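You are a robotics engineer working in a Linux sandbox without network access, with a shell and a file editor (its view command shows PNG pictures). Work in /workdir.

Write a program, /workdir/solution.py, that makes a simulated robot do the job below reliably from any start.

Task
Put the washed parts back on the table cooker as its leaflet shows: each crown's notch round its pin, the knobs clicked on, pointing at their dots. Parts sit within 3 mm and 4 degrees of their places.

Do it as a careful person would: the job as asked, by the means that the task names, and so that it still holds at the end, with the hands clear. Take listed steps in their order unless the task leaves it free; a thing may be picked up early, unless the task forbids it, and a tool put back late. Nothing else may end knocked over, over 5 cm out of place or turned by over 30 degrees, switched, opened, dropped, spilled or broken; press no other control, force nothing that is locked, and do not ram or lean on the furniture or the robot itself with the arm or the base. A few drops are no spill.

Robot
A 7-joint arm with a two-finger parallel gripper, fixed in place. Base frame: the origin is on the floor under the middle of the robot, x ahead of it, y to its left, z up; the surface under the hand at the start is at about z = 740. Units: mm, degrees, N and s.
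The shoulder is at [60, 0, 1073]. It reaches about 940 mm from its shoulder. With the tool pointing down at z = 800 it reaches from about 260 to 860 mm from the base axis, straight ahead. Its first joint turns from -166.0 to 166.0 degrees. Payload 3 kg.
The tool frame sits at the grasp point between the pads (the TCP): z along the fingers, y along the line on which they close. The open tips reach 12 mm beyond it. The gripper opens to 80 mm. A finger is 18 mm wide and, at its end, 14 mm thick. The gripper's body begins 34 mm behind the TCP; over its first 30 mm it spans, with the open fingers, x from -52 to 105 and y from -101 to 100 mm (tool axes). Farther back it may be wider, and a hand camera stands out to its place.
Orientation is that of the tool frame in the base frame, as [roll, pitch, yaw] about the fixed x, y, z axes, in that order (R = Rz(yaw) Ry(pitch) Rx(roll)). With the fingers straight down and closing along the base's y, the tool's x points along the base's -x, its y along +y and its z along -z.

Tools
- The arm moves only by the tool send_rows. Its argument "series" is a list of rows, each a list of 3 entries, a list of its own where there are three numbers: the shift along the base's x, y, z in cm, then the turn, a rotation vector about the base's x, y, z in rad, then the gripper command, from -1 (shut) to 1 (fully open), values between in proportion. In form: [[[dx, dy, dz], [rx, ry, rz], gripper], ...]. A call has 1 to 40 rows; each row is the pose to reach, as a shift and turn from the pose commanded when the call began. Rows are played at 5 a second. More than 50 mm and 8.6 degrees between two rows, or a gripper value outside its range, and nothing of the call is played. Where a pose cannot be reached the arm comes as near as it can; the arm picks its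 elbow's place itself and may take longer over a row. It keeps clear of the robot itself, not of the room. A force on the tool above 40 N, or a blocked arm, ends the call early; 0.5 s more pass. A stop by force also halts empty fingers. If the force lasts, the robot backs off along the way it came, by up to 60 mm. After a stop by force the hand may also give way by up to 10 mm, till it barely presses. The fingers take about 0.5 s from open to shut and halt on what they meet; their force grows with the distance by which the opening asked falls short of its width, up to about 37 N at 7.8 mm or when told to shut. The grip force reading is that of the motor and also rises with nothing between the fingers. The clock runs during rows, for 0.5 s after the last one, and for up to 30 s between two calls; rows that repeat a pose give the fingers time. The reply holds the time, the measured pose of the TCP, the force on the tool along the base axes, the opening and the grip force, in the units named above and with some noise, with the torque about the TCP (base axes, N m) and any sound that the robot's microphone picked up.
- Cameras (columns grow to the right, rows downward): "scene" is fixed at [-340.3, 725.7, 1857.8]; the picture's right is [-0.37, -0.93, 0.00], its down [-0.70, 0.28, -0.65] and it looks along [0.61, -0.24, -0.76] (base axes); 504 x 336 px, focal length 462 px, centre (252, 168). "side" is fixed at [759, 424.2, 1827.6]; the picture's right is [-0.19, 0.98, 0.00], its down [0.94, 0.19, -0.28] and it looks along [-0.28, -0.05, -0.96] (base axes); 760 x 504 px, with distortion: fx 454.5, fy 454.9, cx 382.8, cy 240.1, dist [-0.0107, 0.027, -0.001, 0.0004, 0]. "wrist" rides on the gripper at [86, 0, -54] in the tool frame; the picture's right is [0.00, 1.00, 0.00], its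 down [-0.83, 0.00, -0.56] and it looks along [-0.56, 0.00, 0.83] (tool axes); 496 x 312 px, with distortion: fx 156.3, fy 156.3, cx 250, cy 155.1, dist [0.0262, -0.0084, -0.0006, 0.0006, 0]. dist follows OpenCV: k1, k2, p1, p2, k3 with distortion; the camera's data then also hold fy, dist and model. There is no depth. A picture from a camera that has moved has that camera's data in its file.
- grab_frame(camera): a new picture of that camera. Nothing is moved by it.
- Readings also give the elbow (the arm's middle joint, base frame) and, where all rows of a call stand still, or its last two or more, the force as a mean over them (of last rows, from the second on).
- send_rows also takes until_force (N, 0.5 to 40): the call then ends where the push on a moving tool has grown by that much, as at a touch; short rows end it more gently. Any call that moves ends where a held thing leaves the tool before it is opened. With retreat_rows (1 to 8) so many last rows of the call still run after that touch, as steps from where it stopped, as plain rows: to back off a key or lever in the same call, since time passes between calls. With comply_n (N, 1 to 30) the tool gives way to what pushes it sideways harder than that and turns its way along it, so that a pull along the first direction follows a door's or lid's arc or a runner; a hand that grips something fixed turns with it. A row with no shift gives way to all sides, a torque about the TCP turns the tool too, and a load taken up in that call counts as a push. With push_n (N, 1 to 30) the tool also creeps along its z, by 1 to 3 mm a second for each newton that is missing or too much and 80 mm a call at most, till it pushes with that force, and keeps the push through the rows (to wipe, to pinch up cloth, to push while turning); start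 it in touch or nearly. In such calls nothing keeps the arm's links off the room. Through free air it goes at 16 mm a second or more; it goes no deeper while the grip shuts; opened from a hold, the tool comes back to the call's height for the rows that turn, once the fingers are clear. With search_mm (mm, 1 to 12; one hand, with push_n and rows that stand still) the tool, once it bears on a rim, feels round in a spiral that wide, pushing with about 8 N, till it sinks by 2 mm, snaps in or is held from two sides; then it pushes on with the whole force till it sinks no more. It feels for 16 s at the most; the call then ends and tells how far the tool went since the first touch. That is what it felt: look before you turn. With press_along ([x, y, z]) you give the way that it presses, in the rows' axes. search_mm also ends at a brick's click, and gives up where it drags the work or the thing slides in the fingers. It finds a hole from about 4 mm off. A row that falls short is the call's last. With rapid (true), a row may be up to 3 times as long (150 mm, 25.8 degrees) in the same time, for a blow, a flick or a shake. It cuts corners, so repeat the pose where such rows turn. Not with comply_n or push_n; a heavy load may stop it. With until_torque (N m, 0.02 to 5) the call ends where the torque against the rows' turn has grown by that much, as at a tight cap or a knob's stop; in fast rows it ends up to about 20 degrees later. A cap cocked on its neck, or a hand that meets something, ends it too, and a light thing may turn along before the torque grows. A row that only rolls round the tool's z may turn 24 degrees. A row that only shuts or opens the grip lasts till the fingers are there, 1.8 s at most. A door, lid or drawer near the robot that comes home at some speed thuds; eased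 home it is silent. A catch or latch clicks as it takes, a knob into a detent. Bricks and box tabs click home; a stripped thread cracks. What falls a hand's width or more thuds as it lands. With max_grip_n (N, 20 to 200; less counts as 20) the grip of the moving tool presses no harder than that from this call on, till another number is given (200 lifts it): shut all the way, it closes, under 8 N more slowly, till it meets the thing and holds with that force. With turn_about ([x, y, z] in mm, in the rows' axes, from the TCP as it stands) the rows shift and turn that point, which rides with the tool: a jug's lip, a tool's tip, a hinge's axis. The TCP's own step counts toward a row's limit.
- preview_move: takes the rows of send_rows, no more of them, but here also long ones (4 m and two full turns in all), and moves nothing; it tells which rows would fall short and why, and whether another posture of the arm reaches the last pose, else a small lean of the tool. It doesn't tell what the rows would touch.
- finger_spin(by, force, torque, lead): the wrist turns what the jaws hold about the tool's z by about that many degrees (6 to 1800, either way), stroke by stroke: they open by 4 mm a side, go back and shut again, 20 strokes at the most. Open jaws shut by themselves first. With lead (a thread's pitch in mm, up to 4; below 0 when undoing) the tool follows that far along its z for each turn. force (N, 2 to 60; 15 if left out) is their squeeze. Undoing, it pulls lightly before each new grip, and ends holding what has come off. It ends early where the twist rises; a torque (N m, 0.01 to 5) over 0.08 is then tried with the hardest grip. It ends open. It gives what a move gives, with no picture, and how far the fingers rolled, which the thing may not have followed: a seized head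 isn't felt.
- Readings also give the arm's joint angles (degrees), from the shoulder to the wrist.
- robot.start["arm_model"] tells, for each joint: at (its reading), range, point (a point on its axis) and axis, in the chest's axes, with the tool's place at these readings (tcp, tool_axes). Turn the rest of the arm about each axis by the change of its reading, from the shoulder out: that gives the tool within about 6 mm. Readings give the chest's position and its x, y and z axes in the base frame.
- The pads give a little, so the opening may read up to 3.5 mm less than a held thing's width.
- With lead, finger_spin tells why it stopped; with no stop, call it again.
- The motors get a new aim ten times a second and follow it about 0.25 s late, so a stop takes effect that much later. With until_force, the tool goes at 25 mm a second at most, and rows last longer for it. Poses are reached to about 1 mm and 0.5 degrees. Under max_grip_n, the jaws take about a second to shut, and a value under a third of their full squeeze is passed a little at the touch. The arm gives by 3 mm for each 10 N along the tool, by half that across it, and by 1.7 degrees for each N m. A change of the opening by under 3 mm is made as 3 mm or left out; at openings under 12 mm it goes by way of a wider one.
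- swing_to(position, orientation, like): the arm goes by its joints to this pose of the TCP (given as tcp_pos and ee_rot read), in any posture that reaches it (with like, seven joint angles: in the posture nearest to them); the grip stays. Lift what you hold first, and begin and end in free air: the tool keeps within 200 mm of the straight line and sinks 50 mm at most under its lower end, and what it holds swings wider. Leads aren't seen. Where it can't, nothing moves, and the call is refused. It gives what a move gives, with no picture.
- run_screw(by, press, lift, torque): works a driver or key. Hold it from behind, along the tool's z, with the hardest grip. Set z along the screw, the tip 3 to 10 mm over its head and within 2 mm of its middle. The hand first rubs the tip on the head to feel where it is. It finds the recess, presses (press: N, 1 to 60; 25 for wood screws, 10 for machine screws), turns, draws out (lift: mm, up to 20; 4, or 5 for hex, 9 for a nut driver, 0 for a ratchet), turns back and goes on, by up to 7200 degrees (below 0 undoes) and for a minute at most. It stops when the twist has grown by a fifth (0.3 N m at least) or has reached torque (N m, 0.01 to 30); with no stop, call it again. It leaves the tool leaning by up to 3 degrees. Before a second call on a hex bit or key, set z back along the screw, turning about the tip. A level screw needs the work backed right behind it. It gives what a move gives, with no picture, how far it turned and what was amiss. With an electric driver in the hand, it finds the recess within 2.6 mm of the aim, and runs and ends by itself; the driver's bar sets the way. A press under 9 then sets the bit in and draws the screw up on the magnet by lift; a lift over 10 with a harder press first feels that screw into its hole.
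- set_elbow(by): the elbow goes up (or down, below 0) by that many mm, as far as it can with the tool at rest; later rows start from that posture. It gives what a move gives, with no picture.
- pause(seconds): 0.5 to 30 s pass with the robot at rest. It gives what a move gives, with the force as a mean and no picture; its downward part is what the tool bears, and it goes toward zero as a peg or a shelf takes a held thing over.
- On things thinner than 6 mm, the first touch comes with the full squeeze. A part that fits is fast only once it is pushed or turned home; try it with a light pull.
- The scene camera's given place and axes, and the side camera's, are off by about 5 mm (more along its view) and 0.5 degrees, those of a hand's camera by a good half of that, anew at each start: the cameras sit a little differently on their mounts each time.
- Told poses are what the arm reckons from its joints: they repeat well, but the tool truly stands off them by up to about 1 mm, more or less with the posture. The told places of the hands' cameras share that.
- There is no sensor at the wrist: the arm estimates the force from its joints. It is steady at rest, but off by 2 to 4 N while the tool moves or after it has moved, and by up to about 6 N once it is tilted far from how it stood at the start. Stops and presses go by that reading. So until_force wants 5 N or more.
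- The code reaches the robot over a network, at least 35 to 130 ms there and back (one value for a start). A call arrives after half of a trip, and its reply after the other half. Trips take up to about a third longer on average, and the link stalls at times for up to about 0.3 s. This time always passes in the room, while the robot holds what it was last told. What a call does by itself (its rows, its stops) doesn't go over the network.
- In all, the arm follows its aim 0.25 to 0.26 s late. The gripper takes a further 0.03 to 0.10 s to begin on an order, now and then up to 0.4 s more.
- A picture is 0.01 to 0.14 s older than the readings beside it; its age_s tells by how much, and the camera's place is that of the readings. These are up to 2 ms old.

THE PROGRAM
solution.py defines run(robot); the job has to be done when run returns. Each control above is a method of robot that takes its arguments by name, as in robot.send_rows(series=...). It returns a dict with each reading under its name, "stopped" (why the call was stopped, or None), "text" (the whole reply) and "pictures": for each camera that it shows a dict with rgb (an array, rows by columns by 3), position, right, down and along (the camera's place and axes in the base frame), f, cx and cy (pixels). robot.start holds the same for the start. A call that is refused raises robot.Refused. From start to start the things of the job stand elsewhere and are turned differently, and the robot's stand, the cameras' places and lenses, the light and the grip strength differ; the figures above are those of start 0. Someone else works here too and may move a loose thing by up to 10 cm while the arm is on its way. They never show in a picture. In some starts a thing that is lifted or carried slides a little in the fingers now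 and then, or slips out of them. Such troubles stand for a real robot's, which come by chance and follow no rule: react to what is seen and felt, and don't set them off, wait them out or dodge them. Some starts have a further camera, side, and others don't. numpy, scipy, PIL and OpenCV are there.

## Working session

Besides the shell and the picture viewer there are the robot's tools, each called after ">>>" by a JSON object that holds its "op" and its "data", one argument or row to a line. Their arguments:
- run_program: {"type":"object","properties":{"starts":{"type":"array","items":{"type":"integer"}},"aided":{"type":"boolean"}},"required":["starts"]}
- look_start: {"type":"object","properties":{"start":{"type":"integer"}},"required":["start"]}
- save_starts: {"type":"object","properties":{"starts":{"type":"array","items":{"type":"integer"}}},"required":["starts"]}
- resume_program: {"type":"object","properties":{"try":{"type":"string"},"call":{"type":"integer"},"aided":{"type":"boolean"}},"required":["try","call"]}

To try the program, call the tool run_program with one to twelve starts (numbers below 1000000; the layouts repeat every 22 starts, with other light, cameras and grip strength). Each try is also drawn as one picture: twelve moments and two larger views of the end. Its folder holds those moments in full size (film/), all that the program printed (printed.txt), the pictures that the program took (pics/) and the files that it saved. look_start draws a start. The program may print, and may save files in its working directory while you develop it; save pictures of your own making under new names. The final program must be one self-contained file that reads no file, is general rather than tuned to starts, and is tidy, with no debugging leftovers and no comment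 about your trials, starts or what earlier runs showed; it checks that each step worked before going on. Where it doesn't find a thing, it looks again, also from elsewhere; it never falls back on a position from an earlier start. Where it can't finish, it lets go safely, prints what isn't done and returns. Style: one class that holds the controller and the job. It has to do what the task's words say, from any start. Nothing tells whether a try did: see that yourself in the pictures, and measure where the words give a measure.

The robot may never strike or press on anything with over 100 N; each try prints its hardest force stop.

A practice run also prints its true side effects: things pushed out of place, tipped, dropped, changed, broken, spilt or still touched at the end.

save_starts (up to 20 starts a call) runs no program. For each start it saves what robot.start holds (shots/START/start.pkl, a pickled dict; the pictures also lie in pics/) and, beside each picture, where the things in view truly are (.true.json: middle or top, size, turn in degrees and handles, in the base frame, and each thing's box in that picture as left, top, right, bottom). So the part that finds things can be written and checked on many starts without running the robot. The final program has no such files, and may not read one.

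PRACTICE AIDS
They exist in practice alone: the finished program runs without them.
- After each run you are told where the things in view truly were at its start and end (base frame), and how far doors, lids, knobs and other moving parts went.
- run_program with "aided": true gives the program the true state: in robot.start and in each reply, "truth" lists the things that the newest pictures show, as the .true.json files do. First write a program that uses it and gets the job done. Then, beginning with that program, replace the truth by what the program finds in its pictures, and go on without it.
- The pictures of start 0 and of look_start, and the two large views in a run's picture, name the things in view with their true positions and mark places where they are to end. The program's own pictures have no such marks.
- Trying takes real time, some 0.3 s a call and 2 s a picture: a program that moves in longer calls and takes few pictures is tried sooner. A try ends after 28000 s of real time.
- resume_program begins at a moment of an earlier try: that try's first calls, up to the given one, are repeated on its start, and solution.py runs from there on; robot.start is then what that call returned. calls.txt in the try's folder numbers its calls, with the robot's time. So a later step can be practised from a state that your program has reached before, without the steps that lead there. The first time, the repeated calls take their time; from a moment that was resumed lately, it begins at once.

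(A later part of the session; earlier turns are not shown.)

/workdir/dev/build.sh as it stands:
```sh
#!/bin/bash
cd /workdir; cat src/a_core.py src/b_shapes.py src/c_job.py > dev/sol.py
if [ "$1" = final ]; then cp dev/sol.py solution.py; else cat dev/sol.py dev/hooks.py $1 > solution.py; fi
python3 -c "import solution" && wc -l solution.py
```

```bash
cd /workdir; cat src/b_shapes.py
```

```text
# ---------------------------------------------------------------- the cooker, its parts and the hand
# A part's origin is the middle of its underside. The cooker's is on its top, midway between the
# burners, with y towards the back. A part in its place is not turned against the cooker.
# Besides its solids and edges, a part's shape tells:
#   period   the turn after which it looks the same (0: any turn)
#   turns    the turns that are tried in a picture
#   circles  the round edges that it is found by: radius, height and which side is dark
#   give     how far it may shift and swing between the pads
#   rests    the attitudes that it can lie in
#   rim      where it is held to be turned over: radius, lower and upper height
#   stages   the tilts at which it may then be let go, each with a cost; from under 90 it falls upright

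DOWN = np.diag([-1.0, 1.0, -1.0, 1.0])
UPRIGHT, ON_EDGE, OVERTURNED = (frame(pitch=tilt) for tilt in (0, 90, 180))
CAMERA_MOUNT = np.array([[0, -0.8269, -0.5624, 86.4], [1, 0, 0, 0], [0, -0.5624, 0.8269, -54.6], [0, 0, 0, 1]])


def shape_of(solids, edges=(), **facts):
    wire = np.vstack(outlines(solids, 4))[:, :3]
    return SimpleNamespace(solids=solids, edges=np.vstack(edges or [np.zeros((0, 7))]), wire=wire,
                           hull=wire[ConvexHull(wire).vertices], bounds=np.array([wire.min(0), wire.max(0)]), **facts)


def crown_shape(radius, top, facets):
    solids = [tube(6.2, radius - 0.5, 6, 17.7), tube(7.9, top - 0.6, 17, 24.4), tube(0, radius - 10, 0, 6)]
    edges = [circle(PAINT, 5.9, 21.6, spacing=1.5), circle(CREASE, 7.6, 25, spacing=1.5),
             circle(CREASE, top, 23.6), circle(CREASE, radius, 6, spacing=4),
             circle(CREASE, radius - 10, 0), circle(PAINT, 5.2, 0, spacing=0.7) * (1, -1, 1, 1, -1, 1, 1)]
    edges += [path(CREASE, (x, -np.sqrt(radius ** 2 - x ** 2), 7), (x, -np.sqrt(radius ** 2 - x ** 2), 17), spacing=1.2)
              for x in (-5, 5)]
    edges += [path(SLIT, (radius, 0, 13), (radius, 0, 18), (radius - 3.2, 0, 19.3), at=frame(yaw=yaw), spacing=1.5)
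              for yaw in range(-66, 247, 12)]
    return shape_of(solids, edges, kind="crown", radius=radius, facets=facets, period=360, turns=range(0, 12, 2),
                    circles=[(5.9, 21.6, 1), (top, 23.6, 0), (radius, 6, 0)], give=(0.2, 0, 4, 0, 1, 2),
                    rests=[UPRIGHT, ON_EDGE, OVERTURNED], rim=(radius, 6, 17.7), stages={25: 2, 63: 6, 92: 36})


def cap_shape(radius):
    solids = [tube(radius - 3, radius, 0, 7.8), tube(0, radius - 1.9, 5, 10)]
    creases = [circle(CREASE, radius - inset, z) for inset, z in ((1.9, 10), (0, 7.8), (0, 0))]
    return shape_of(solids, outlines(solids, 3) + creases, kind="cap", radius=radius, period=0, turns=[0],
                    circles=[(radius, 0, 1), (radius, 7.8, 1)], give=(0, 0, 4, 0, 0, 0),
                    rests=[UPRIGHT, ON_EDGE], rim=(radius, 0, 7.8), stages={63: 6})


def support_shape():
    solids = [tube(65.1, 71.9, 0, 8.2)]
    for yaw in range(45, 360, 90):
        solids += [block((29.5, 73.5), (-2.6, 2.6), (35.5, 43.4), yaw), block((66, 73.5), (-2.6, 2.6), (5, 36), yaw)]
    return shape_of(solids, outlines(solids, 3), kind="support", radius=73, period=90, turns=range(0, 90, 3),
                    circles=[(71.9, 0, 1), (71.9, 8.2, 1), (65.1, 0, -1), (65.1, 8.2, -1)], give=(2, 0, 4, 0, 8, 0),
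                    rests=[UPRIGHT], stages={})


def ring_shape():
    solids = [tube(23, 28.1, 0, 12), tube(45, 50, 6, 12)]
    edges = [circle(CREASE, r, z, spacing=2.5) for r in (23, 28.1, 45, 50) for z in (0 if r < 40 else 6, 12)]
    for yaw in range(0, 360, 60):
        solids.append(block((27, 46), (-1.75, 1.75), (6, 12), yaw))
        edges += [path(CREASE, (30, y, z), (43.5, y, z), at=frame(yaw=yaw)) for y in (-1.75, 1.75) for z in (6, 12)]
    return shape_of(solids, edges, kind="ring", radius=50, period=60, turns=range(0, 60, 3),
                    circles=[(r, 12, 0) for r in (23, 28.1, 45, 50)], give=(1, 0, 4, 0, 6, 1),
                    rests=[UPRIGHT, OVERTURNED], rim=(28.1, 0, 6), stages={80: 8})


def knob_shape():
    solids = [tube(0, 17.9, 0, 5.7), tube(0, 17, 3, 7.4), block((-5.55, 5.55), (-16.4, 16.4), (5, 23.3))]
    pointer = [(-1.55, 2.8, 24), (-1.55, 15.3, 24), (1.55, 15.3, 24), (1.55, 2.8, 24), (-1.55, 2.8, 24)]
    marks = [path(PAINT, *pointer, spacing=0.8), circle(CREASE, 3.2, 0, spacing=1)]
    return shape_of(solids, outlines(solids, 1.5) + marks, kind="knob", radius=18, period=360, turns=range(0, 360, 6),
                    circles=[(17.9, 0, 1), (17.9, 5.7, 1)], give=(0, 0, 4, 0, 0, 0),
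                    rests=[UPRIGHT, frame(roll=95), frame(pitch=125), OVERTURNED],
                    rim=(18, 0, 5.7), stages={45: 4, 120: 20})


def cooker_shape():
    solids, edges, burners = [block((-200, 200), (-146, 90), (-62, 0))], [], {}
    for x, bore, seat in ((-100, 20.3, 32), (100, 13.4, 25)):
        solids += [tube(bore, seat, 0, 7, x), tube(60.7, 62.5, 0, 7, x)]
        edges += [circle(PAINT, bore, 6.9, x), circle(CREASE, seat, 7.8, x), circle(CREASE, 60.7, 7, x, spacing=5)]
        burners[x] = [(bore, 6.9, 1), (62.5, 0, 1), (62.5, 7, 1)]
    for x in (-45, 45):
        solids.append(tube(0, 3, 0, 18, x, -118))
        edges += [circle(PAINT, 2.8, 0, x, -92, 0.8), circle(PAINT, 3, 0, x, -118, 1)]
        for dx, y, size in ((-26, -118.8, 1.0), (-17, -137.6, 0.7)):
            flame = size * np.array([(2.3, 0, 0), (0, 5, 0), (-2.3, 0, 0), (0, -3.2, 0), (2.3, 0, 0)])
            edges.append(path(PAINT, *flame, at=frame(x + dx, y), spacing=1.2))
    return shape_of(solids, edges, kind="cooker", height=62, burners=burners)


@lru_cache
def fingers_shape(gap):
    """Both fingers in the tool's frame, each as pad, shank and root."""
    pieces = ((9, (0, 14), (-6, 12)), (10, (4, 21), (-16, -6)), (11, (8, 27), (-35, -16)))
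    return shape_of([block((-half, half), sorted(side * (gap / 2 + np.array(across))), along)
                     for side in (1, -1) for half, across, along in pieces])


HAND = shape_of([block((-23, 23), (-103, 103), (-108, -34)), block((-54, -23), (-17, 17), (-85, -44)),
                 block((23, 76), (-10, 10), (-100, -68)), block((76, 112), (-16, 16), (-86, -60)),
                 block((90, 104), (-16, 16), (-60, -50)), tube(0, 46, -160, -108), tube(0, 54, -290, -160)])
"""Palm, the box on its back, the camera's stalk, the camera and the wrist, in the tool's frame."""
PALM = shape_of([block((-25, 25), (-104, 104), (-108, -34))])
LEAFLET = shape_of([block((-260, 260), (180, 300), (-62, 200)), block((-600, 600), (300, 700), (-62, 200))])
"""The room behind the cooker that the hand keeps out of."""
COOKER, SUPPORT, KNOB = cooker_shape(), support_shape(), knob_shape()
STEPS = {
    "large crown": (crown_shape(30, 25.8, 14), frame(-100, 0, 0.5)),
    "small crown": (crown_shape(23, 19.6, 12), frame(100, 0, 0.5)),
    "large cap": (cap_shape(30), frame(-100, 0, 20)),
    "small cap": (cap_shape(23), frame(100, 0, 20)),
    "left pan support": (SUPPORT, frame(-100, 0, 0)),
    "right pan support": (SUPPORT, frame(100, 0, 0)),
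    "coffee pot ring": (ring_shape(), frame(100, 0, 38)),
    "left knob": (KNOB, frame(-45, -118, 0)),
    "right knob": (KNOB, frame(45, -118, 0)),
}
"""The leaflet's order, with each part's shape and its place on the cooker."""
COVERED = ("large crown", "small crown", "small cap")
"""The parts that later ones hide."""


def cooker_under(parts):
    """The cooker without the edges that the fitted parts hide or shade; a pan support stands in for its burner."""
    edges, burners = COOKER.edges, dict(COOKER.burners)
    for shape, place in (STEPS[name] for name in parts):
        edges = edges[np.linalg.norm(edges[:, :2] - place[:2, 3], axis=1) > shape.radius + 3]
        if shape is SUPPORT:
            burners[place[0, 3]] = shape.circles
    return SimpleNamespace(**{**vars(COOKER), "edges": edges, "burners": burners})


def cooker_guesses(cooker, view, area, span, cell):
    """Poses of the cooker that fit the two burners as one view shows them, with their votes."""
    burners = {x: circle_votes(view, area, span, cell, circles) for x, circles in cooker.burners.items()}
    yaws = np.arange(0, 360, 2)
    ways = np.c_[np.sin(np.radians(yaws)), np.cos(np.radians(yaws))] / cell
    pairs = np.array([np.minimum(*(shift(votes, -x * way, order=0) for x, votes in burners.items())) for way in ways])
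    votes, turn = pairs.max(0), yaws[pairs.argmax(0)]
    return [(area @ frame(x, y, 0, turn[spot]), votes[spot]) for spot, x, y in peaks(votes, span, cell, 2)]


def notch_of(shape, pose, views):
    """A crown's pose, turned by whole ports so that its notch lies where three ports are missing.

    Also tells how clear that is, as the lead over the next best turn, in ports.
    """
    angles = np.radians(np.arange(-90, 270, 6))
    radii = shape.radius - np.array([[0.7], [1.4], [2.1]])
    points = np.dstack([radii * np.cos(angles), radii * np.sin(angles), np.full((3, 60), 18.5)])
    dark = 0
    for view in views:
        grey = np.log(sample(view.grey, project(view, pose, points)).mean(0) + 10)
        dark += np.maximum(np.minimum(grey[1::2], np.roll(grey[1::2], 1)) - grey[::2], 0)
    three = dark + np.roll(dark, 1) + np.roll(dark, -1)
    first, second = np.argsort(three)[:2]
    return pose @ frame(yaw=12 * first), (three[second] - three[first]) / (np.median(dark) + 0.01)


def flipped(shape, pose):
    """A pose turned over such that the widest stretch of the part stays where it is."""
    widest = max((solid for solid in shape.solids if solid.round), key=lambda solid: solid.outer)
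    return pose @ frame(z=widest.low + widest.high) @ OVERTURNED


def side_of(shape, pose, views):
    """A cap's pose with the right side up: the hollow side shows its shaded inner wall across from the camera."""
    pose, shades = flipped(shape, pose) if tilt_of(pose) > 120 else pose, []
    for view in views if tilt_of(pose) < 60 else ():
        x, y, _ = (inverse(pose) @ view.camera)[:3, 3]
        angles, radii = np.arctan2(-y, -x) + np.radians(range(-50, 51, 5)), shape.radius - np.c_[[5, 6, 7, 8, 13]]
        points = np.dstack(np.broadcast_arrays(radii * np.cos(angles), radii * np.sin(angles), 10))
        *wall, floor = sample(view.grey, project(view, pose, points)) + 5
        shades.append(np.median(wall / floor, axis=1).min())
    return pose @ frame(z=10) @ OVERTURNED if shades and np.median(shades) < 0.78 else pose


# ---------------------------------------------------------------- grasps


def grasp_with(tool, width, play, cost, shrinks=4):
    """A way to hold a part: the tool in its frame, the opening before, the gaps at which it is held, and a cost."""
    gaps = (max(width - shrinks, 2), width + 4)
    return SimpleNamespace(tool=tool, opening=min(width + play, 80), gaps=gaps, cost=cost)


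def grasps_of(shape, firm):
    """Ways to hold a part by its upper side.

    Firm ones are deep and central, take a crown by its flats, and a knob across its bar, which lines
    the pointer up with the pads. The others only serve to lay a part where it can be taken firmly.
    """
    def grasp(at, z, heading, lean, width, play, cost, aside):
        tool = at @ frame(0, 0, z + min(0.13 * abs(lean), 3), heading) @ frame(aside, pitch=-lean) @ DOWN
        return grasp_with(tool, width, play, cost + (lean / 12) ** 2)

    middle, around = np.eye(4), range(0, 360, 15)
    leans, steep = (0, 5, -5, 10, -10, 20, -20), (30, -30, 40, -40)
    if shape.kind == "crown":
        ways = [(middle, 21, heading, lean, 2 * shape.radius, 16, abs(wrap(heading - 90)) / 60)
                for heading in np.arange(0, 360, 360 / shape.facets) if abs(wrap(heading, 180)) > 25 for lean in leans]
        if not firm:
            ways += [(middle, 21, heading, lean, 2 * shape.radius, 16, 4) for heading in around for lean in leans]
    elif shape.kind == "cap":
        ways = [(middle, 13.5, heading, lean, 2 * shape.radius, 16, 0) for heading in around for lean in leans]
    elif shape.kind == "support":
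        ways = [(frame(yaw=arm) @ frame(out), 44, heading, lean, 6, 24, (heading == 0) + (out - 40) / 4)
                for arm in range(45, 360, 90) for out in (40, 55, 68)[:1 if firm else 3]
                for heading in (0, 180) for lean in leans + steep]
    elif shape.kind == "ring":
        ways = [(frame(yaw=spoke) @ frame(36.5), 14, heading, lean, 27, 15, 0)
                for spoke in range(0, 360, 60) for heading in (90, 270) for lean in leans + steep * (not firm)]
    else:
        ways = [(middle, 21.5, heading, lean, 11.5, 18, 0) for heading in (90, 270) for lean in leans]
        if not firm:
            ways += [(middle, 22, heading, lean, 33, 18, 1) for heading in (0, 180) for lean in leans]
            ways += [(middle, 13, heading, lean, 36, 14, 2) for heading in around for lean in leans]
    offsets = [(0, 0)] if firm else [(0, 0), (3, 0), (0, 6), (0, -6)] + [(9, 0)] * (shape.kind == "knob")
    return [grasp(at, z + rise, heading, lean, width, play, cost + rise + abs(aside) / 2, aside)
            for at, z, heading, lean, width, play, cost in ways for rise, aside in offsets if rise < 9 or z > 20]


def turning_grasps(shape):
    """Ways to hold a part by its rim from any side, with the fingers closing along its y."""
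    radius, low, high = shape.rim
    contact, grasps = lattice(zs=np.arange(low + 0.25, high, 0.5)), []
    for x, back, side, angle in product((-5, 0, 5), (4, 7, 10, 13), (0, 180), range(0, 360, 5)):
        tool = frame(z=(low + high) / 2, pitch=angle) @ frame(x, 0, back, side) @ DOWN
        across, _, along = carry(inverse(tool), contact).T
        on_pad = 0.5 * np.sum((np.abs(across) < 7.5) & (along < 10.5))
        if on_pad >= 3.5 and clearance(fingers_shape(round(2 * radius) + 16), tool, [(shape, UPRIGHT)], 2) > 0.8:
            grasps.append(grasp_with(tool, 2 * radius, 16, (abs(x) + back) / 5 + max(7 - on_pad, 0)))
    return grasps


def shifting_grasps(shape, pose):
    """Ways to take a part from above just as it lies; it may turn between the pads, and so get narrower."""
    centre, grasps = at_height(middle_of(shape, pose), lowest(shape, pose) + 15), []
    for heading, lean, aside in product(range(0, 360, 15), (0, 5, -5, 10, -10, 20, -20), (0, 5, -5)):
        tool = inverse(pose) @ centre @ frame(yaw=heading) @ frame(aside, pitch=-lean) @ DOWN
        across = carry(inverse(tool), shape.hull)[:, 1]
        if np.ptp(across) < 68:
            tool = tool @ frame(y=(across.min() + across.max()) / 2)
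            grasps.append(grasp_with(tool, np.ptp(across), 12, abs(aside) / 2 + (lean / 12) ** 2, shrinks=40))
    return grasps
```

```bash
cd /workdir; sed -n 1,400p src/c_job.py
```

```text
# ---------------------------------------------------------------- the job

TABLE = 740.0
UPPER_ARM, FOREARM, FOREARM_CRANK, WRIST_ASIDE, WRIST_BEHIND = 326.6, 392.8, np.radians(12.1), 88, 207
"""The arm's build: shoulder to elbow to wrist, that line against the forearm's axis, and the wrist from the TCP."""
SURE = {"cooker": 0.4, "support": 0.45, "ring": 0.42, "cap": 0.52, "crown": 0.4, "knob": 0.55}
"""The share of its edges that a thing has to show to count as seen; the least mistakable come first."""
LYING, LOOSE = (5, 5, 0, 0, 0, 5), (4, 4, 4, 5, 5, 5)
"""How far a fit may shift and turn a thing that lies on a level top, and one that may lie askew."""
LEVEL_BONUS = 0.08
"""How much better a part has to fit askew than level to be taken as askew."""
EASY = 14
"""The cost up to which a plan is taken as it is."""
NO_PLAN = SimpleNamespace(cost=50, grasp=None)
"""What any plan has to beat."""
PROBES = ((0, 0), (0, 0), (2, 0), (-1, 1.7), (-1, -1.7), (1, 1.7), (-2, 0), (1, -1.7))
"""Where round its place a part is lowered, one after the other, until it sits."""


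class CookerJob:
    """Moves the arm, keeps track of the cooker and its parts, and fits them one by one.

    A step that goes wrong raises one of `self.troubles`; the job then frees the hand and tries it anew.
    """

    def __init__(self, robot):
        self.robot = robot
        self.troubles = (RuntimeError, LookupError, ValueError, cv2.error, robot.Refused)
        self.reading = robot.start
        self.shoulder = np.add(robot.start["chest position"], robot.start["arm_model"]["point"][1])
        self.aim = self.measured()
        self.drift = np.eye(4)
        self.mount_error = np.eye(4)
        self.opening = 80.0
        self.cooker = frame(z=TABLE + COOKER.height)
        self.cooker_known = False
        self.poses = {}     # loose parts as last seen
        self.homes = {}     # loose parts as first seen
        self.upset = {}     # where parts are that may not lie upright
        self.seated = []
        self.held = None
        self.mishaps = []   # tool poses that weren't reached, or at which a grasp went wrong

    # ------------------------------------------------------------ moving

    def measured(self):
        return frame(*self.reading["tcp_pos"], *self.reading["ee_rot"][::-1])

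    @property
    def tool(self):
        """The commanded pose, shifted to agree with the poses that come with the pictures."""
        return self.drift @ self.aim

    @property
    def table(self):
        return raised(self.cooker, -COOKER.height)

    @property
    def safe_height(self):
        return self.cooker[2, 3] + 85

    def on_table(self, pose):
        return frame(*pose[:2, 3], self.table[2, 3])

    def lies_flat(self, pose):
        return tilt_of(pose) < 0.5 and abs(pose[2, 3] - self.table[2, 3]) < 0.5

    def bearing(self, pose):
        return np.degrees(np.arctan2(pose[..., 1, 3] - self.shoulder[1], pose[..., 0, 3] - self.shoulder[0]))

    def heading(self, tool):
        """Where the hand camera faces, counted so that it runs on through the last joint's range."""
        middle = self.bearing(tool) + 45
        return middle + wrap(yaw_of(tool @ DOWN) - middle)

    def strain(self, tools):
        """A cost that rises near the elbow's stops, a straight wrist and the last joint's stops, with the elbow up."""
        along = tools[..., :3, 2]
        back = tools[..., :3, 3] - WRIST_BEHIND * along - self.shoulder
        forearm = unit(back * (1, 1, 0))
        for _ in range(3):
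            across = unit(forearm - dot(forearm, along) * along)
            wrist = back - WRIST_ASIDE * across
            stretch, out = np.sqrt(dot(wrist, wrist)), unit(wrist * (1, 1, 0))
            at_wrist = np.arccos(np.minimum((stretch + (FOREARM ** 2 - UPPER_ARM ** 2) / stretch) / (2 * FOREARM), 1))
            slope = np.arcsin(wrist[..., 2:] / stretch) - at_wrist - FOREARM_CRANK
            forearm, under = (np.cos(angle) * out + np.sin(angle) * UP for angle in (slope, slope - np.pi / 2))
            bend = np.arcsin(dot(along, under)) + 2 * np.maximum(np.abs(dot(along, np.cross(out, UP))) - 0.6, 0)
            forearm -= np.maximum(0.2 - bend, 0) * under
        wound = np.degrees(np.arctan2(-dot(across, tools[..., :3, 1]), -dot(across, tools[..., :3, 0])))
        cost = 0
        for value, easy, scale, most in ((stretch, 665, 18, 708), (-stretch, -250, 15, -210),
                                         (-np.degrees(bend), -10, 5, 20), (np.abs(wrap(wound - 45)), 120, 20, 152)):
            cost = cost + np.where(value > most, np.inf, (np.maximum(value - easy, 0) / scale) ** 2)
        return cost[..., 0]

    def way(self, start, end, step, load=DOWN):
        """Tool poses on the way, such that the frame `load` in the tool's goes straight and tilts evenly."""
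        first, last = (untwist(tool @ load @ frame(yaw=-yaw_of(tool @ load))) for tool in (start, end))
        yaw, turn = yaw_of(start @ load), self.heading(end) - self.heading(start)
        turn += wrap(yaw_of(end @ load) - yaw - turn)
        angle = abs(turn) + np.linalg.norm((last - first)[3:])
        length = np.linalg.norm((last - first)[:3]) + np.radians(angle) * np.linalg.norm(load[:3, 3])
        shares = np.linspace(0, 1, int(max(length / step, angle / 8)) + 2)[1:]
        return np.array([twist(first + (last - first) * s) @ frame(yaw=yaw + turn * s) @ inverse(load) for s in shares])

    def play(self, poses, **options):
        """Sends poses as rows and returns why the arm stopped early, if it did."""
        for first in range(0, len(poses), 40):
            start, rows = self.tool, []
            for pose in poses[first:first + 40]:
                turn = Rotation.from_matrix(pose[:3, :3] @ start[:3, :3].T).as_rotvec()
                rows.append([((pose - start)[:3, 3] / 10).tolist(), turn.tolist(), self.opening / 40 - 1])
            self.reading = self.robot.send_rows(series=rows, **options)
            self.aim = inverse(self.drift) @ pose
            error = untwist(inverse(self.aim) @ self.measured())
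            astray = self.reading["stopped"] or np.abs(error).max() > 2.5
            self.aim = self.measured() if astray else self.aim @ twist(0.25 * error)
            if self.held and abs(self.reading["finger_gap"] - self.held.gap) > 3.5:
                raise RuntimeError("it slipped in the fingers")
            if astray:
                break
        return self.reading["stopped"]

    def rows_to(self, goals, step):
        poses = [self.tool]
        for goal in goals:
            poses += [*self.way(poses[-1], goal, step, self.held.load if self.held else DOWN), goal]
        return poses[1:]

    def arrived(self, goal, within):
        return np.abs(untwist(inverse(goal) @ self.tool)).max() < within

    def move(self, *goals, step=40.0):
        """Goes through free air from goal to goal, and makes up for a near miss."""
        stop = self.play(self.rows_to(goals, step))
        if not stop and self.arrived(goals[-1], 15) and not self.arrived(goals[-1], 2.5):
            stop = self.play(self.rows_to(goals[-1:], step))
        if stop or not self.arrived(goals[-1], 5):
            self.mishaps.append(goals[-1])
            raise RuntimeError(f"the arm didn't arrive ({stop or 'out of reach'})")

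    def feel(self, goal, force, step=3.0):
        """Goes slowly towards a goal and tells whether it touched something on the way."""
        return bool(self.play(self.rows_to([goal], step), until_force=force))

    def travel(self, goal):
        """Takes the empty hand up and across, clear of all that stands on the table, to a goal or to above it."""
        swing, pivot = self.bearing(goal) - self.bearing(self.tool), frame(*self.shoulder)
        if abs(swing) > 100:
            self.travel(pivot @ frame(yaw=swing / 2) @ inverse(pivot) @ self.tool)
        way = self.way(self.tool, goal, 100)
        z = self.safe_height + max((way[:, 2, 3] - lowest(HAND, way)).max() - 15, 0)
        self.move(*(at_height(tool, max(tool[2, 3], z)) for tool in (self.tool, goal)))

    def unwind(self):
        """Swings the arm back to its first posture if shoulder or elbow nears a stop, or the wrist has turned over."""
        joints, start = self.reading["joint angles"], self.robot.start
        if abs(joints[0]) > 140 or joints[3] > 173 or abs(joints[4]) > 90 and joints[5] < 0:
            high = at_height(self.tool, start["tcp_pos"][2])
            self.play(self.rows_to([high, frame(*start["tcp_pos"] - high[:3, 3]) @ high], 40))
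            self.reading = self.robot.swing_to(
                position=start["tcp_pos"], orientation=start["ee_rot"], like=start["joint angles"])
            self.aim = self.measured()

    def grip(self, opening):
        self.opening = float(opening)
        self.play([self.tool] * 2)
        return self.reading["finger_gap"]

    # ------------------------------------------------------------ seeing

    def look(self):
        view = make_view(self.robot.grab_frame(camera="wrist")["pictures"]["wrist"])
        view.tool = view.camera @ inverse(CAMERA_MOUNT)
        view.camera = view.camera @ self.mount_error
        view.screens = [(fingers_shape(round(self.reading["finger_gap"]) - 1), view.tool), (PALM, view.tool)]
        self.drift = frame(*(view.tool[:3, 3] - self.reading["tcp_pos"]))
        return view

    def look_at(self, spot, away, turn=0.0, lean=0.0):
        """Looks at a spot from `away` mm, leaning further in or out where the arm asks for it."""
        self.opening = 80.0
        for lean in sorted(range(-25, 51, 5), key=lambda other: abs(other - lean)):
            tool = frame(*spot[:3, 3], self.bearing(spot), -lean) @ frame(z=away, yaw=turn) @ DOWN
            tool = at_height(tool, max(tool[2, 3], self.safe_height + max(lean - 25, 0) * 2))
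            clear = not self.cooker_known or clearance(HAND, tool, [(LEAFLET, self.cooker)]) > 0
            if clear and self.strain(tool) + self.shyness(tool) < 3:
                self.travel(tool)
                return self.look()
        raise LookupError("a spot is too far off to be looked at")

    def look_down_on(self, pose, earlier):
        """Looks from close by and straight above, and from another side than the earlier views."""
        def cost(tool):
            swing = abs(self.heading(tool) - self.heading(self.tool)) / 150
            same = sum(abs(wrap(self.heading(tool) - self.heading(view.tool))) < 70 for view in earlier)
            strain = max(self.strain(tool), self.strain(at_height(tool, self.safe_height)))
            return swing + 4 * same + strain + self.bother(tool, 80, self.things())

        tool = min((frame(*pose[:3, 3], heading) @ frame(71, 0, 78) @ DOWN for heading in range(0, 360, 20)), key=cost)
        if cost(tool) > NO_PLAN.cost:
            raise LookupError("a spot can't be looked at from above")
        self.travel(tool)
        self.feel(tool, 10, step=5)
        return self.look()

    def things(self, but=None):
        """The cooker and the parts whose poses are known, each as its shape and pose."""
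        poses = {**self.poses, **{name: self.cooker @ STEPS[name][1] for name in self.seated}}
        return [(COOKER, self.cooker)] + [(STEPS[name][0], pose) for name, pose in poses.items() if name != but]

    def fit(self, shape, pose, views, screens, spread, axes=None):
        """The pose near a given one that fits the views best, and the share of edges that agree."""
        axes = frame(*pose[:3, 3]) if axes is None else axes
        offset = inverse(axes) @ pose
        step, agreement = align(shape, views, screens, lambda x: [axes @ twist(x) @ offset] * len(views), spread)
        fewest = 0.4 * sum(len(visible_edges(shape, pose, view, []).points) for view in views)
        return axes @ twist(step) @ offset, agreement.sum() / max(len(agreement), fewest, 30)

    def examine(self, shape, pose, views, screens, askew=False):
        """Fits a part of which only the rough place and attitude are known."""
        for steps in np.array([(-4, -2, 0, 2, 4), (-1.2, -0.6, 0, 0.6, 1.2)]):
            if askew or abs(pose[2, 2]) > 0.65:
                turned = [pose @ frame(yaw=yaw) for yaw in shape.turns]
            else:
                turned = [spun(shape, pose, yaw=yaw) for yaw in range(0, 360, 8)]
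            pose = best_match(shape, turned, lattice(steps, steps), views, screens)
            if askew:
                tilted = [spun(shape, pose, pitch=pitch, roll=roll) for pitch in 6 * steps for roll in 6 * steps]
                pose = best_match(shape, tilted, lattice(steps, steps, 1.5 * steps), views, screens)
            pose, score = self.fit(shape, pose, views, screens, LOOSE if askew else LYING)
        return pose, score

    def could_lie(self, name, pose, slack):
        """Whether a part could lie at a pose: touching the table or a thing, and not sunk into one.

        Another part, a burner or a drawing on the leaflet must not be taken for it.
        """
        shape, others = STEPS[name][0], self.things(but=name)
        middle = middle_of(shape, pose)
        another = any(abs(other.radius - shape.radius) < 15 and apart(middle_of(other, at), middle) < 10
                      for other, at in others[1:])
        burner = tilt_of(pose) > 90 and any(apart(self.table @ frame(x), self.on_table(middle)) < 12
                                            for x in COOKER.burners)
        gap = min(clearance(shape, pose, others), lowest(shape, pose) - self.table[2, 3])
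        return abs(gap) < slack and not (another or burner or self.within(LEAFLET, middle))

    def within(self, shape, spot):
        """Whether a spot is inside a shape that is given in the cooker's frame."""
        return distance(shape.solids, (inverse(self.cooker) @ spot)[None, :3, 3]) <= 0

    def spot(self, name, views, area, span):
        """The best match for an upright part on a level area, leaving out what is known to be something else."""
        shape, others = STEPS[name][0], self.things(but=name)
        votes = [circle_votes(view, area, span, 2, shape.circles) for view in views]
        found = []
        for cell, x, y in peaks(np.max(votes, axis=0), span, 2, 12):
            pose = area @ frame(x, y)
            if len(found) < 4 and all(apart(pose, at) > 15 for _, at in others) and self.could_lie(name, pose, 2.5):
                view = views[np.argmax([each[cell] for each in votes])]
                found.append(self.examine(shape, pose, [view], others))
                if found[-1][1] > SURE[shape.kind] + 0.15:
                    break
        return max(found, key=lambda match: match[1], default=(None, 0))

    def weigh(self, name, guess, views):
        """The best match for a part near a guess: in its place, level in one of its rests, or askew either way up."""
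        shape, others, place = STEPS[name][0], self.things(but=name), self.cooker @ STEPS[name][1]
        middle = middle_of(shape, guess)
        over_cooker = self.within(COOKER, raised(self.on_table(middle), COOKER.height / 2))
        ground = raised(self.on_table(middle), COOKER.height * over_cooker)
        level = [pose for pose in [place] + [ground @ set_down(shape, rest) for rest in shape.rests]
                 if apart(middle_of(shape, pose), middle) < 25]
        askew = [guess, flipped(shape, guess)][:1 + (shape.kind in ("crown", "ring", "knob"))]
        found = [self.examine(shape, start, views, others) for start in level]
        for start in askew:
            pose, score = self.examine(shape, start, views, others, askew=True)
            found.append((pose, score - LEVEL_BONUS))
        return max(((pose, score * self.could_lie(name, pose, 6)) for pose, score in found), key=lambda match: match[1])

    def guesses(self, name, views, near):
        """The likeliest poses near a spot for a part that may lie anyhow, on top of something or leaning on it."""
        spots = near[:3, 3] + lattice(*[range(-204, 205, 12)] * 2)
        spots = spots[carry(inverse(self.cooker), spots)[:, 1] < LEAFLET.bounds[0, 1]]
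        poses = circle_search(views, STEPS[name][0].circles, spots, self.table[2, 3] + np.array([-5, 115]))
        return [pose for pose in poses[:60] if self.could_lie(name, pose, 16)][:5]

    def cooker_leads(self):
        """Where the cooker may stand: as last seen, as the cameras showed it first, and as looks all round show it."""
        def best_in(*views):
            area, model = frame(300, 0, self.cooker[2, 3]), cooker_under(self.seated)
            guesses = [guess for view in views for guess in cooker_guesses(model, view, area, (700, 1000), 4)]
            return [pose for pose, _ in sorted(guesses, key=lambda guess: -guess[1])[:3]]

        yield self.cooker
        yield from best_in(*map(make_view, self.robot.start["pictures"].values()))
        for bearing in (0, 40, -40, 80, -80):
            view = self.look_at(frame(yaw=bearing) @ frame(550, 0, TABLE), 330)
            yield from best_in(view, make_view(self.robot.grab_frame(camera="scene")["pictures"]["scene"]))

    def find_cooker(self):
        for guess in self.cooker_leads():
            with suppress(LookupError):
                if 300 < np.linalg.norm(guess[:2, 3] - self.shoulder[:2]) < 960 and self.confirm_cooker(guess):
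                    return self.calibrate()
        raise RuntimeError("it wasn't found")

    def confirm_cooker(self, guess):
        """Looks from above for the cooker near a guess, and takes its pose if it is there."""
        view, model = self.look_at(guess, 240), cooker_under(self.seated)
        near = cooker_guesses(model, view, guess, (260, 260), 2)[0][0]
        matches = [self.fit(model, pose, [view], self.fitted_on(pose), (5, 5, 3, 0, 0, 2))
                   for pose in (near, near @ frame(yaw=180), guess)]
        pose, score = max(matches, key=lambda match: match[1])
        if score > SURE["cooker"]:
            self.cooker = at_height(pose, guess[2, 3])
        return score > SURE["cooker"]

    def fitted_on(self, cooker):
        return [(STEPS[name][0], cooker @ STEPS[name][1]) for name in self.seated]

    def calibrate(self):
        """Measures the cooker's pose from all round; while it is bare, also its height and how the camera sits."""
        views = [self.look_at(self.cooker @ frame(0, -45), away, turn, lean)
                 for away, turn, lean in ((130, -85, 0), (110, 0, 25), (170, 85, 0), (120, 165, 0), (100, 0, -15))]

        def poses_for(x):
            return [view.camera @ inverse(view.camera @ twist(x[:6])) @ self.cooker @ twist(x[6:]) for view in views]

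        spread = (0, 0, 0, 0, 0, 0, 5, 5, 0, 0, 0, 2) if self.seated else (4, 4, 4, 1, 1, 1, 5, 5, 1, 0, 0, 2)
        x, agreement = align(cooker_under(self.seated), views, self.fitted_on(self.cooker), poses_for, spread,
                             (8, 6, 4, 3, 2, 1.5, 1.5))
        if agreement.mean() < SURE["cooker"]:
            raise LookupError("the views of it don't agree")
        self.mount_error = self.mount_error @ twist(x[:6])
        self.cooker = self.cooker @ twist(x[6:])
        self.cooker_known = True

    def survey(self, turn=0):
        """Looks over the table round the cooker for all parts that are still to be fitted."""
        views = [self.look_at(self.table @ frame(x, y), 270, turn) for x, y in ((320, -120), (0, -230), (-320, -120))]
        self.poses = {}
        for name in sorted(STEPS, key=lambda name: list(SURE).index(STEPS[name][0].kind)):
            if name not in self.seated:
                pose, score = self.spot(name, views, self.table @ frame(0, -30), (560, 360))
                if score > 0.8 * SURE[STEPS[name][0].kind]:
                    self.poses[name] = pose

    def study_crown(self, shape, pose, screens, views):
        """Adds views from above until a crown's notch is clear; gives its pose and a score."""
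        above = []
        for _ in range(3):
            above.append(self.look_down_on(pose, above))
            pose, score = self.examine(shape, pose, above, screens)
            pose, lead = notch_of(shape, pose, above)
            if lead > 0.6:
                break
        views += above
        return pose, (score + 0.1 * min(lead, 1)) * (lead > 0.25)

    def measure(self, name, near, turn):
        """The pose of a part that lies upright on the table near a spot, the fit's score and the views."""
        shape, near = STEPS[name][0], self.on_table(near)
        views = [self.look_at(near, 140, turn)]
        pose, score = self.spot(name, views, near, (200, 200))
        doubtful = score > 0.8 * SURE[shape.kind] and (apart(pose, near) > 30 or score < SURE[shape.kind] + 0.1)
        if doubtful and shape.kind != "crown":
            views.append(self.look_at(pose, 120, turn + 60))
            pose, score = self.examine(shape, pose, views, self.things(but=name))
        return pose, score, views

    def rummage(self, name, near, turn):
        """The pose of a part that lies anyhow near a spot, the fit's score and the views."""
        sure, sides = SURE[STEPS[name][0].kind], (-75, 45, 165)
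        views = [self.look_at(self.on_table(near), 230, turn + side) for side in sides]
        likely, found = [], [(None, 0, views)]
        for guess in [near] * int(tilt_of(near) > 60) + self.guesses(name, views, near):
            if all(score < sure + 0.15 and apart(pose, guess) > 15 for pose, score in likely):
                likely.append(self.weigh(name, guess, views))
        for guess, score in sorted(likely, key=lambda match: -match[1])[:3]:
            if score > 0.55 * sure and all(match[1] < sure for match in found):
                views, sides = [self.look_at(guess, 110, turn + side) for side in sides[::-1]], sides[::-1]
                found.append((*self.weigh(name, guess, views), views))
        return max(found, key=lambda match: match[1])

    def leads(self, name):
        """Spots to look for a part at: where it or its like was last seen or lost, what a survey finds, all round."""
        if name in self.poses:
            yield self.poses.pop(name), 0
        for other, spot in list(self.upset.items()):
            if STEPS[other][0] is STEPS[name][0]:
                yield spot, 0
        for turn, x in ((0, 0), (30, -190), (-30, 190)):
            self.survey(turn)
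            if name in self.poses:
                yield self.poses.pop(name), turn
            yield self.cooker @ frame(x, -90), turn
```

```bash
cd /workdir; sed -n 401,780p src/c_job.py
```

```text
    def locate(self, name):
        """Finds and measures a loose part."""
        shape = STEPS[name][0]
        for near, turn in self.leads(name):
            for method, share in ((self.rummage, 0.85), (self.measure, 1))[::1 if name in self.upset else -1]:
                with suppress(LookupError):
                    pose, score, views = method(name, near, turn)
                    if shape.kind == "crown" and score > 0.8 * SURE["crown"] and tilt_of(pose) < 0.5:
                        pose, score = self.study_crown(shape, pose, self.things(but=name), [])
                    if score > share * SURE[shape.kind]:
                        return side_of(shape, pose, views) if shape.kind == "cap" else pose
        raise RuntimeError("it wasn't found")

    # ------------------------------------------------------------ planning

    def stoop(self, tools):
        """A cost that rises as the hand or the fingertips come near to the table."""
        return sum((np.maximum(self.table[2, 3] + wanted - lowest(shape, tools), 0) / scale) ** 3
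                   for shape, wanted, scale in ((HAND, 16, 4.5), (fingers_shape(40), 1.5, 1)))

    def shyness(self, tool):
        """A cost for a pose like one at which something went wrong."""
        return 5 * sum(apart(self.on_table(tool), self.on_table(other)) < 30
                       and np.linalg.norm(untwist(inverse(other) @ tool)[3:]) < 25 for other in self.mishaps)

    def known_table(self):
        """The corners, in the cooker's frame, of the stretch of table that the cooker and the parts took up."""
        things = [(COOKER, self.cooker)] + [(STEPS[name][0], pose) for name, pose in self.homes.items()]
        points = np.vstack([carry(inverse(self.cooker) @ pose, shape.hull) for shape, pose in things])
        return points.min(0)[:2], points.max(0)[:2]

    def bother(self, tool, opening, things):
        """A cost that rises as the hand or its open fingers come near to things, or reach sideways past the parts."""
        (left, _), (right, _) = self.known_table()
        xs = carry(inverse(self.cooker) @ tool, HAND.hull)[:, 0]
        crowding = sum((max(wanted - clearance(shape, tool, things, wanted), 0) / scale) ** 3
                       for shape, wanted, scale in ((HAND, 16, 4.5), (fingers_shape(round(opening)), 7, 2.5)))
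        return crowding + (max(left - xs.min(), xs.max() - right, 0) / 25) ** 3 + self.shyness(tool)

    def plan(self, name, start, ends, grasps, best=NO_PLAN, extra=0.0):
        """The cheapest grasp that suits a pose of the part and one of the poses it may go to, if it beats `best`."""
        things = self.things(but=name) + [(LEAFLET, self.cooker)]
        tools = np.array([grasp.tool for grasp in grasps])
        picks, puts = start @ tools, np.array(ends)[:, None] @ tools
        costs = (extra + np.array([grasp.cost for grasp in grasps]) + self.strain(picks) + self.stoop(picks)
                 + self.strain(puts) + self.stoop(puts) + np.abs(self.heading(puts) - self.heading(picks)) / 150)
        at_pick = {}
        for e, g in zip(*np.unravel_index(np.argsort(costs, axis=None)[:np.sum(costs < best.cost)], costs.shape)):
            grasp, pick, put, cost = grasps[g], picks[g], puts[e, g], costs[e, g]
            if cost < best.cost and g not in at_pick:
                at_pick[g] = self.bother(pick, grasp.opening, things)
            cost += at_pick.get(g, 0)
            if cost < best.cost:
                cost += self.bother(put, grasp.opening, things)
            if cost < best.cost:
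                load = inverse(grasp.tool) if tilt_of(start) < 60 else DOWN
                way = self.way(at_height(pick, self.safe_height), at_height(put, self.safe_height), 60, load)
                cost += self.strain(way).max() / 4
            if cost < best.cost:
                best = SimpleNamespace(cost=cost, grasp=grasp, end=ends[e], load=load)
        return best

    def free_spots(self, name, room):
        """A few free spots on the known stretch of table, those near the part and with `room` round them first."""
        shape, others = STEPS[name][0], self.things(but=name) + [(LEAFLET, self.cooker)]
        low, high = self.known_table()
        rated = []
        for x, y, _ in lattice(*map(np.arange, low + shape.radius, high - shape.radius + 1, (20, 20))):
            spot = self.table @ frame(x, y)
            free = clearance(shape, spot, others, room)
            if free > 10:
                rated.append((apart(spot, self.poses[name]) + 4 * (room - free), spot))
        spots = []
        for _, spot in sorted(rated, key=lambda pair: pair[0]):
            if len(spots) < 12 and all(apart(spot, other) > 35 for other in spots):
                spots.append(spot)
        return spots

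    def plan_fitting(self, name, start, best=NO_PLAN):
        shape, place = STEPS[name]
        ends = [self.cooker @ place @ frame(yaw=yaw) for yaw in range(0, 360, shape.period or 45)]
        return self.plan(name, start, ends, grasps_of(shape, firm=True), best)

    def plan_laying(self, name, best):
        """A plan to lay a part flat on the table, where and turned so that it is easy to fit."""
        def effort(grasp):
            tool = self.poses[name] @ grasp.tool
            return grasp.cost + self.strain(tool) + self.stoop(tool) + self.bother(tool, grasp.opening, others)

        shape, others, easy = STEPS[name][0], self.things(but=name), SimpleNamespace(cost=0.6 * EASY, grasp=None)
        grasps = sorted(grasps_of(shape, firm=False), key=effort)[:80]
        for spot in self.free_spots(name, 25):
            rests = [spot @ frame(yaw=yaw) for yaw in range(0, shape.period or 1, 30)]
            rests = [rest @ frame(yaw=yaw) for rest in rests if self.plan_fitting(name, rest, easy).grasp
                     for yaw in range(0, 360, shape.period or 45)]
            if rests:
                best = self.plan(name, self.poses[name], rests, grasps, best)
            if best.cost < EASY:
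                break
        return best

    def plan_turning(self, name, best):
        """A plan to set a part that lies on its side or upside down as near to upright as can be.

        The hand can lean furthest at the cooker's front corners, so a part that is hard to turn is first taken there.
        """
        shape, start = STEPS[name][0], self.poses[name]
        level, grasps = np.degrees(np.arctan2(*np.round(start[2, 1::-1], 2))), turning_grasps(shape)
        turns = np.array([frame(yaw=yaw) for yaw in range(0, 360, 15)])
        corners = [self.cooker @ frame(x, -117) for x in (-171, 171)]
        places = np.vstack([spot @ turns for spot in corners + self.free_spots(name, 60)[:6]])
        for tilt, heading in product(shape.stages, range(0, 360, 30)):
            axes = frame(yaw=level + heading)
            turned = [SimpleNamespace(**{**vars(grasp), "tool": axes @ grasp.tool}) for grasp in grasps]
            turned = [grasp for grasp in turned if self.stoop(start @ grasp.tool) < best.cost]
            if turned and tilt < tilt_of(start) - 20:
                ends = places @ set_down(shape, frame(pitch=tilt) @ inverse(axes))
                best = self.plan(name, start, ends, turned, best, shape.stages[tilt] + abs(wrap(heading, 180)) / 45)
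        grasps = shifting_grasps(shape, start)
        if best.cost < 30 or not grasps or any(apart(corner, middle_of(shape, start)) < 55 for corner in corners):
            return best
        return self.plan(name, start, places[:len(corners) * len(turns)] @ set_down(shape, start), grasps, best)

    # ------------------------------------------------------------ handling a part

    def pick(self, name, plan):
        """Takes a part, with a look on the way down and one at how it then sits in the fingers."""
        shape, others, start, grasp = STEPS[name][0], self.things(but=name), self.poses[name], plan.grasp
        self.mishaps.append(start @ grasp.tool)
        self.opening = grasp.opening
        above = withdrawn(start @ grasp.tool, 40)
        self.travel(above)
        bumped = self.feel(above, 10, step=5)
        pose, score = self.fit(shape, start, [self.look()], others, LYING) if tilt_of(start) < 60 else (start, 1)
        if score < 0.75 * SURE[shape.kind] and not bumped:
            raise RuntimeError("it isn't where it was")
        goal = pose @ grasp.tool
        bumped = bumped or self.feel(withdrawn(goal, 8), 10, step=5) or self.feel(goal, 8, step=2)
        if not self.arrived(goal, 2.5 if bumped else 4):
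            raise RuntimeError("the hand didn't get down to it")
        if not grasp.gaps[0] < self.grip(0) < grasp.gaps[1]:
            raise RuntimeError("the fingers didn't shut on it as they should")
        view = self.look()
        seen, score = self.fit(shape, pose, [view], others, LYING)
        in_hand = inverse(view.tool) @ (seen if score > 0.75 * SURE[shape.kind] else pose)
        if shape is KNOB:
            in_hand[:3, :3] = grasp.tool[:3, :3].T
        self.mishaps.pop()
        del self.poses[name]
        self.held = SimpleNamespace(name=name, shape=shape, grasp=grasp, pose=in_hand, gap=self.reading["finger_gap"],
                                    load=plan.load, start=pose, way_back=pose if tilt_of(start) < 0.5 else plan.end)

    def holding_at(self, pose):
        """The tool pose that puts the held part at a pose."""
        return pose @ inverse(self.held.pose)

    def bring(self, goal):
        """Carries the held part to a tool pose, as low as the table and what stands between allow."""
        held, things = self.held, self.things()
        margins = ((held.shape, held.pose, 11 + 0.2 * held.shape.radius), (HAND, np.eye(4), 6),
                   (fingers_shape(round(held.gap)), np.eye(4), 6))
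        for z in np.arange(max(self.tool[2, 3] + 6, goal[2, 3]), self.safe_height + 70, 5):
            start, end = at_height(self.tool, z), at_height(goal, z)
            way = self.way(start, end, 25, held.load)
            if all(lowest(shape, way @ offset).min() > self.table[2, 3] + 5
                   and all(clearance(shape, tool @ offset, things, margin) >= margin for tool in way)
                   for shape, offset, margin in margins):
                break
        self.move(start, end, goal, step=30)

    def check_hold(self, view):
        """Measures where the part sits in the fingers now, in case it has slid or swung there."""
        held = self.held
        axes = frame(*view.tool[:3, 3], yaw_of(view.tool @ DOWN))
        before, swing = view.tool @ held.pose, 4 * held.shape.give[4]
        swung = [axes @ frame(pitch=pitch) @ inverse(axes) @ before for pitch in np.arange(-swing, swing + 1, 2)]
        match = best_match(held.shape, swung, lattice(zs=np.arange(-12, 7)), [view], [])
        if held.shape.kind == "ring":
            match = best_match(held.shape, [match @ frame(yaw=yaw) for yaw in range(-14, 15, 2)], lattice(), [view], [])
        match, score = self.fit(held.shape, match, [view], [], held.shape.give, axes)
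        moved = np.linalg.norm(carry(match, held.shape.wire) - carry(before, held.shape.wire), axis=1).max()
        if moved > 1.5 and score > self.fit(held.shape, before, [view], [], np.zeros(6))[1] + 0.05:
            held.pose = inverse(view.tool) @ match

    def check_cooker(self, view, place):
        """The cooker's pose as seen in the same picture as the held part; a slight shift of it is followed."""
        model, screens = cooker_under(self.seated), self.things()[1:] + [(self.held.shape, view.tool @ self.held.pose)]
        if len(visible_edges(model, self.cooker, view, screens).points) < 40:
            return self.cooker
        pose, score = self.fit(model, self.cooker, [view], screens, (1, 1, 0, 0, 0, 0.2))
        moved = apart(pose @ place, self.cooker @ place)
        if score < 0.6 * SURE["cooker"] or moved > 4:
            self.cooker_known = False
            raise RuntimeError("the cooker isn't where it was")
        if moved > 1.8:
            self.cooker = pose
        return pose

    def misfit(self, name, pose):
        """How far a part is from its place: sideways, upwards, in tilt and in turn."""
        shape, place = STEPS[name]
        off = inverse(self.cooker @ place) @ pose
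        turn = abs(wrap(yaw_of(off), shape.period)) if shape.period else 0.0
        return np.array([np.hypot(*off[:2, 3]), off[2, 3], tilt_of(off), turn])

    def find_hole(self, target):
        """Lets the held part feel round for its hole or spindle, and then sets it straight."""
        self.play([self.tool] * 2, push_n=8, search_mm=4, press_along=[0, 0, -1])
        straight = frame(*(self.tool @ self.held.pose)[:3, 3] + [0, 0, 0.4], yaw_of(target))
        self.play(self.rows_to([self.holding_at(straight)], 10))

    def click_on(self):
        """Presses the held knob home; if no click is heard, a light pull tells whether it is fast."""
        self.feel(raised(self.tool, -14), 25, step=2)
        return "snap" in str(self.reading.get("heard")) or self.feel(raised(self.tool, 5), 6, step=1)

    def seat(self, name, end):
        """Lowers the held part onto its place until it sits there, and lets go."""
        held, place = self.held, inverse(self.cooker) @ end
        searches = held.shape.kind in ("crown", "knob")
        entry = 22 if held.shape is KNOB else 15
        self.bring(raised(self.holding_at(end), entry + 10))
        for x, y in PROBES[:3 if searches else None]:
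            view = self.look()
            self.check_hold(view)
            target = self.check_cooker(view, place) @ frame(x, y) @ place
            goal = self.holding_at(target)
            self.move(raised(goal, entry - 4), step=10)
            self.feel(raised(goal, -7), 8)
            if searches and self.tool[2, 3] - goal[2, 3] > 2.2:
                self.find_hole(target)
            self.check_hold(self.look())
            misfit = self.misfit(name, self.tool @ held.pose)
            if held.shape is KNOB:
                if np.all(misfit < (4, 7, 6, 2.5)) and self.click_on():
                    return self.let_go()
            elif np.all(misfit < (4, 2, 4, 2.5)):
                return self.let_go()
            self.move(raised(self.tool, 10), raised(goal, entry + 10), step=10)
        raise RuntimeError("it wouldn't sit in its place")

    def lay(self, rest):
        """Sets the held part down on the table and lets go."""
        name, goal = self.held.name, self.holding_at(rest)
        self.bring(raised(goal, 12 if apart(goal, self.tool) > 60 else 8))
        self.feel(raised(goal, -12), 8, step=2)
        self.let_go()
        self.poses[name] = rest
        if self.lies_flat(rest):
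            self.upset.pop(name, None)

    def let_go(self):
        """Opens the fingers and leaves upwards, or backwards from a part that may tip towards the hand."""
        held, self.held = self.held, None
        pose = self.poses[held.name] = self.tool @ held.pose
        self.grip(max(held.grasp.opening - 3, held.gap + 10))
        self.move(raised(self.tool, 45) if tilt_of(pose) < 20 else self.tool @ frame(z=-45), step=15)

    def sits(self, name, views):
        """Whether the views show a part in its place."""
        (shape, place), others = STEPS[name], self.things(but=name)
        pose, score = self.fit(shape, self.cooker @ place, views, others, LYING)
        askew, askew_score = self.fit(shape, pose, views, others, LOOSE)
        if askew_score > score + LEVEL_BONUS:
            pose, score = askew, askew_score
        return score > 0.7 * SURE[shape.kind] and np.all(self.misfit(name, pose) < (2.8, 2.5, 5, 3.5))

    def check_place(self, name):
        """Looks from two sides at a part that was let go, and tells whether it sits as it should."""
        shape, pose = STEPS[name][0], self.poses[name]
        views = [self.look()]
        if shape.kind == "crown":
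            pose, score = self.study_crown(shape, self.cooker @ STEPS[name][1], self.things(but=name), views)
            if not score or self.misfit(name, pose)[3] > 3.5:
                return False
        else:
            turn = self.heading(self.tool) - self.bearing(self.tool)
            views.append(self.look_at(pose, 110, turn + (90 if turn < 45 else -90)))
        return self.sits(name, views)

    def free_hand(self):
        """Lays what is still held on the table, opens the fingers and goes up."""
        held, self.held = self.held, None
        if held and self.grip(0) > 2:
            self.held, held.gap = held, self.reading["finger_gap"]
            self.lay(held.way_back)
        elif held:
            back = (held.start - self.tool)[:2, 3]
            self.upset[held.name] = frame(*back * min(60 / np.linalg.norm(back), 1)) @ self.on_table(self.tool)
        elif self.reading["finger_gap"] > 2:
            self.grip(min(max(self.opening, self.reading["finger_gap"] + 12), 80))
        self.unwind()
        self.travel(self.tool)
        self.grip(80)

    # ------------------------------------------------------------ the steps

    def prepare(self):
        self.find_cooker()
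        self.survey()
        for left, right in (("left pan support", "right pan support"), ("left knob", "right knob")):
            if left in self.poses and right in self.poses:
                self.poses[left], self.poses[right] = sorted(
                    (self.poses[left], self.poses[right]), key=lambda pose: (inverse(self.cooker) @ pose)[0, 3])
        self.homes = dict(self.poses)

    def take_a_step(self, name):
        """Fits a loose part, or lays it where it is nearer to being fitted; tells whether it was fitted."""
        self.unwind()
        start = self.poses[name] = self.upset[name] = self.locate(name)
        if self.lies_flat(start):
            self.homes.setdefault(name, self.upset.pop(name))
        knob = STEPS[name][0] is KNOB
        if not knob and np.all(self.misfit(name, start)[:3] < (3, 3, 6)) and self.check_place(name):
            return True
        plan = fitting = self.plan_fitting(name, start) if tilt_of(start) < 0.5 else NO_PLAN
        if plan.cost > EASY and tilt_of(start) < 85:
            plan = self.plan_laying(name, plan)
        if plan.cost > EASY and tilt_of(start) > 45 and STEPS[name][0].stages:
            plan = self.plan_turning(name, plan)
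        if plan is NO_PLAN:
            raise RuntimeError("it can't be reached")
        self.pick(name, plan)
        if plan is not fitting:
            self.lay(plan.end)
            return False
        self.seat(name, plan.end)
        if not knob and not self.check_place(name):
            self.upset[name] = self.poses[name]
            raise RuntimeError("it doesn't sit as it should")
        return True

    def fit_part(self, name):
        if not self.cooker_known:
            self.find_cooker()
        if not any(self.take_a_step(name) for _ in range(5)):
            raise RuntimeError("it won't lie so that it can be fitted")
        del self.poses[name]
        self.upset.pop(name, None)
        self.seated.append(name)

    def inspect(self):
        """Looks the finished cooker over and tells which parts aren't in their places."""
        views = [self.look_at(self.cooker @ frame(x, -60), 130, turn) for x, turn in ((70, 120), (0, 30), (-70, -60))]
        return [name for name in self.seated if name not in COVERED and not self.sits(name, views)]

    def insist(self, what, step, *arguments, tries=8):
        for _ in range(tries):
            try:
                step(*arguments)
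                return True
            except self.troubles as trouble:
                print(f"{what}: {trouble}")
            for _ in range(3):
                with suppress(*self.troubles):
                    self.free_hand()
                    break
        return False

    def run(self):
        amiss = []
        ready = self.insist("cooker", self.prepare, tries=3)
        if ready and all(self.insist(name, self.fit_part, name) for name in STEPS):
            with suppress(*self.troubles):
                amiss = self.inspect()
        with suppress(*self.troubles):
            self.travel(at_height(self.tool, self.safe_height + 80))
        missing = [name for name in STEPS if name not in self.seated or name in amiss]
        print("Not done: " + ", ".join(missing) if missing else "All parts are in their places.")


def run(robot):
    CookerJob(robot).run()
```

```bash
cd /workdir; dev/build.sh final; python3 -m pyflakes solution.py 2>/dev/null; grep -n "open(\|pickle\|truth\|trace" solution.py; awk 'length>120' solution.py | wc -l; md5sum solution.py
```

```text
1435 solution.py
0
23122586c8fdf9bdbcd9484e4bf0fa6c  solution.py
```

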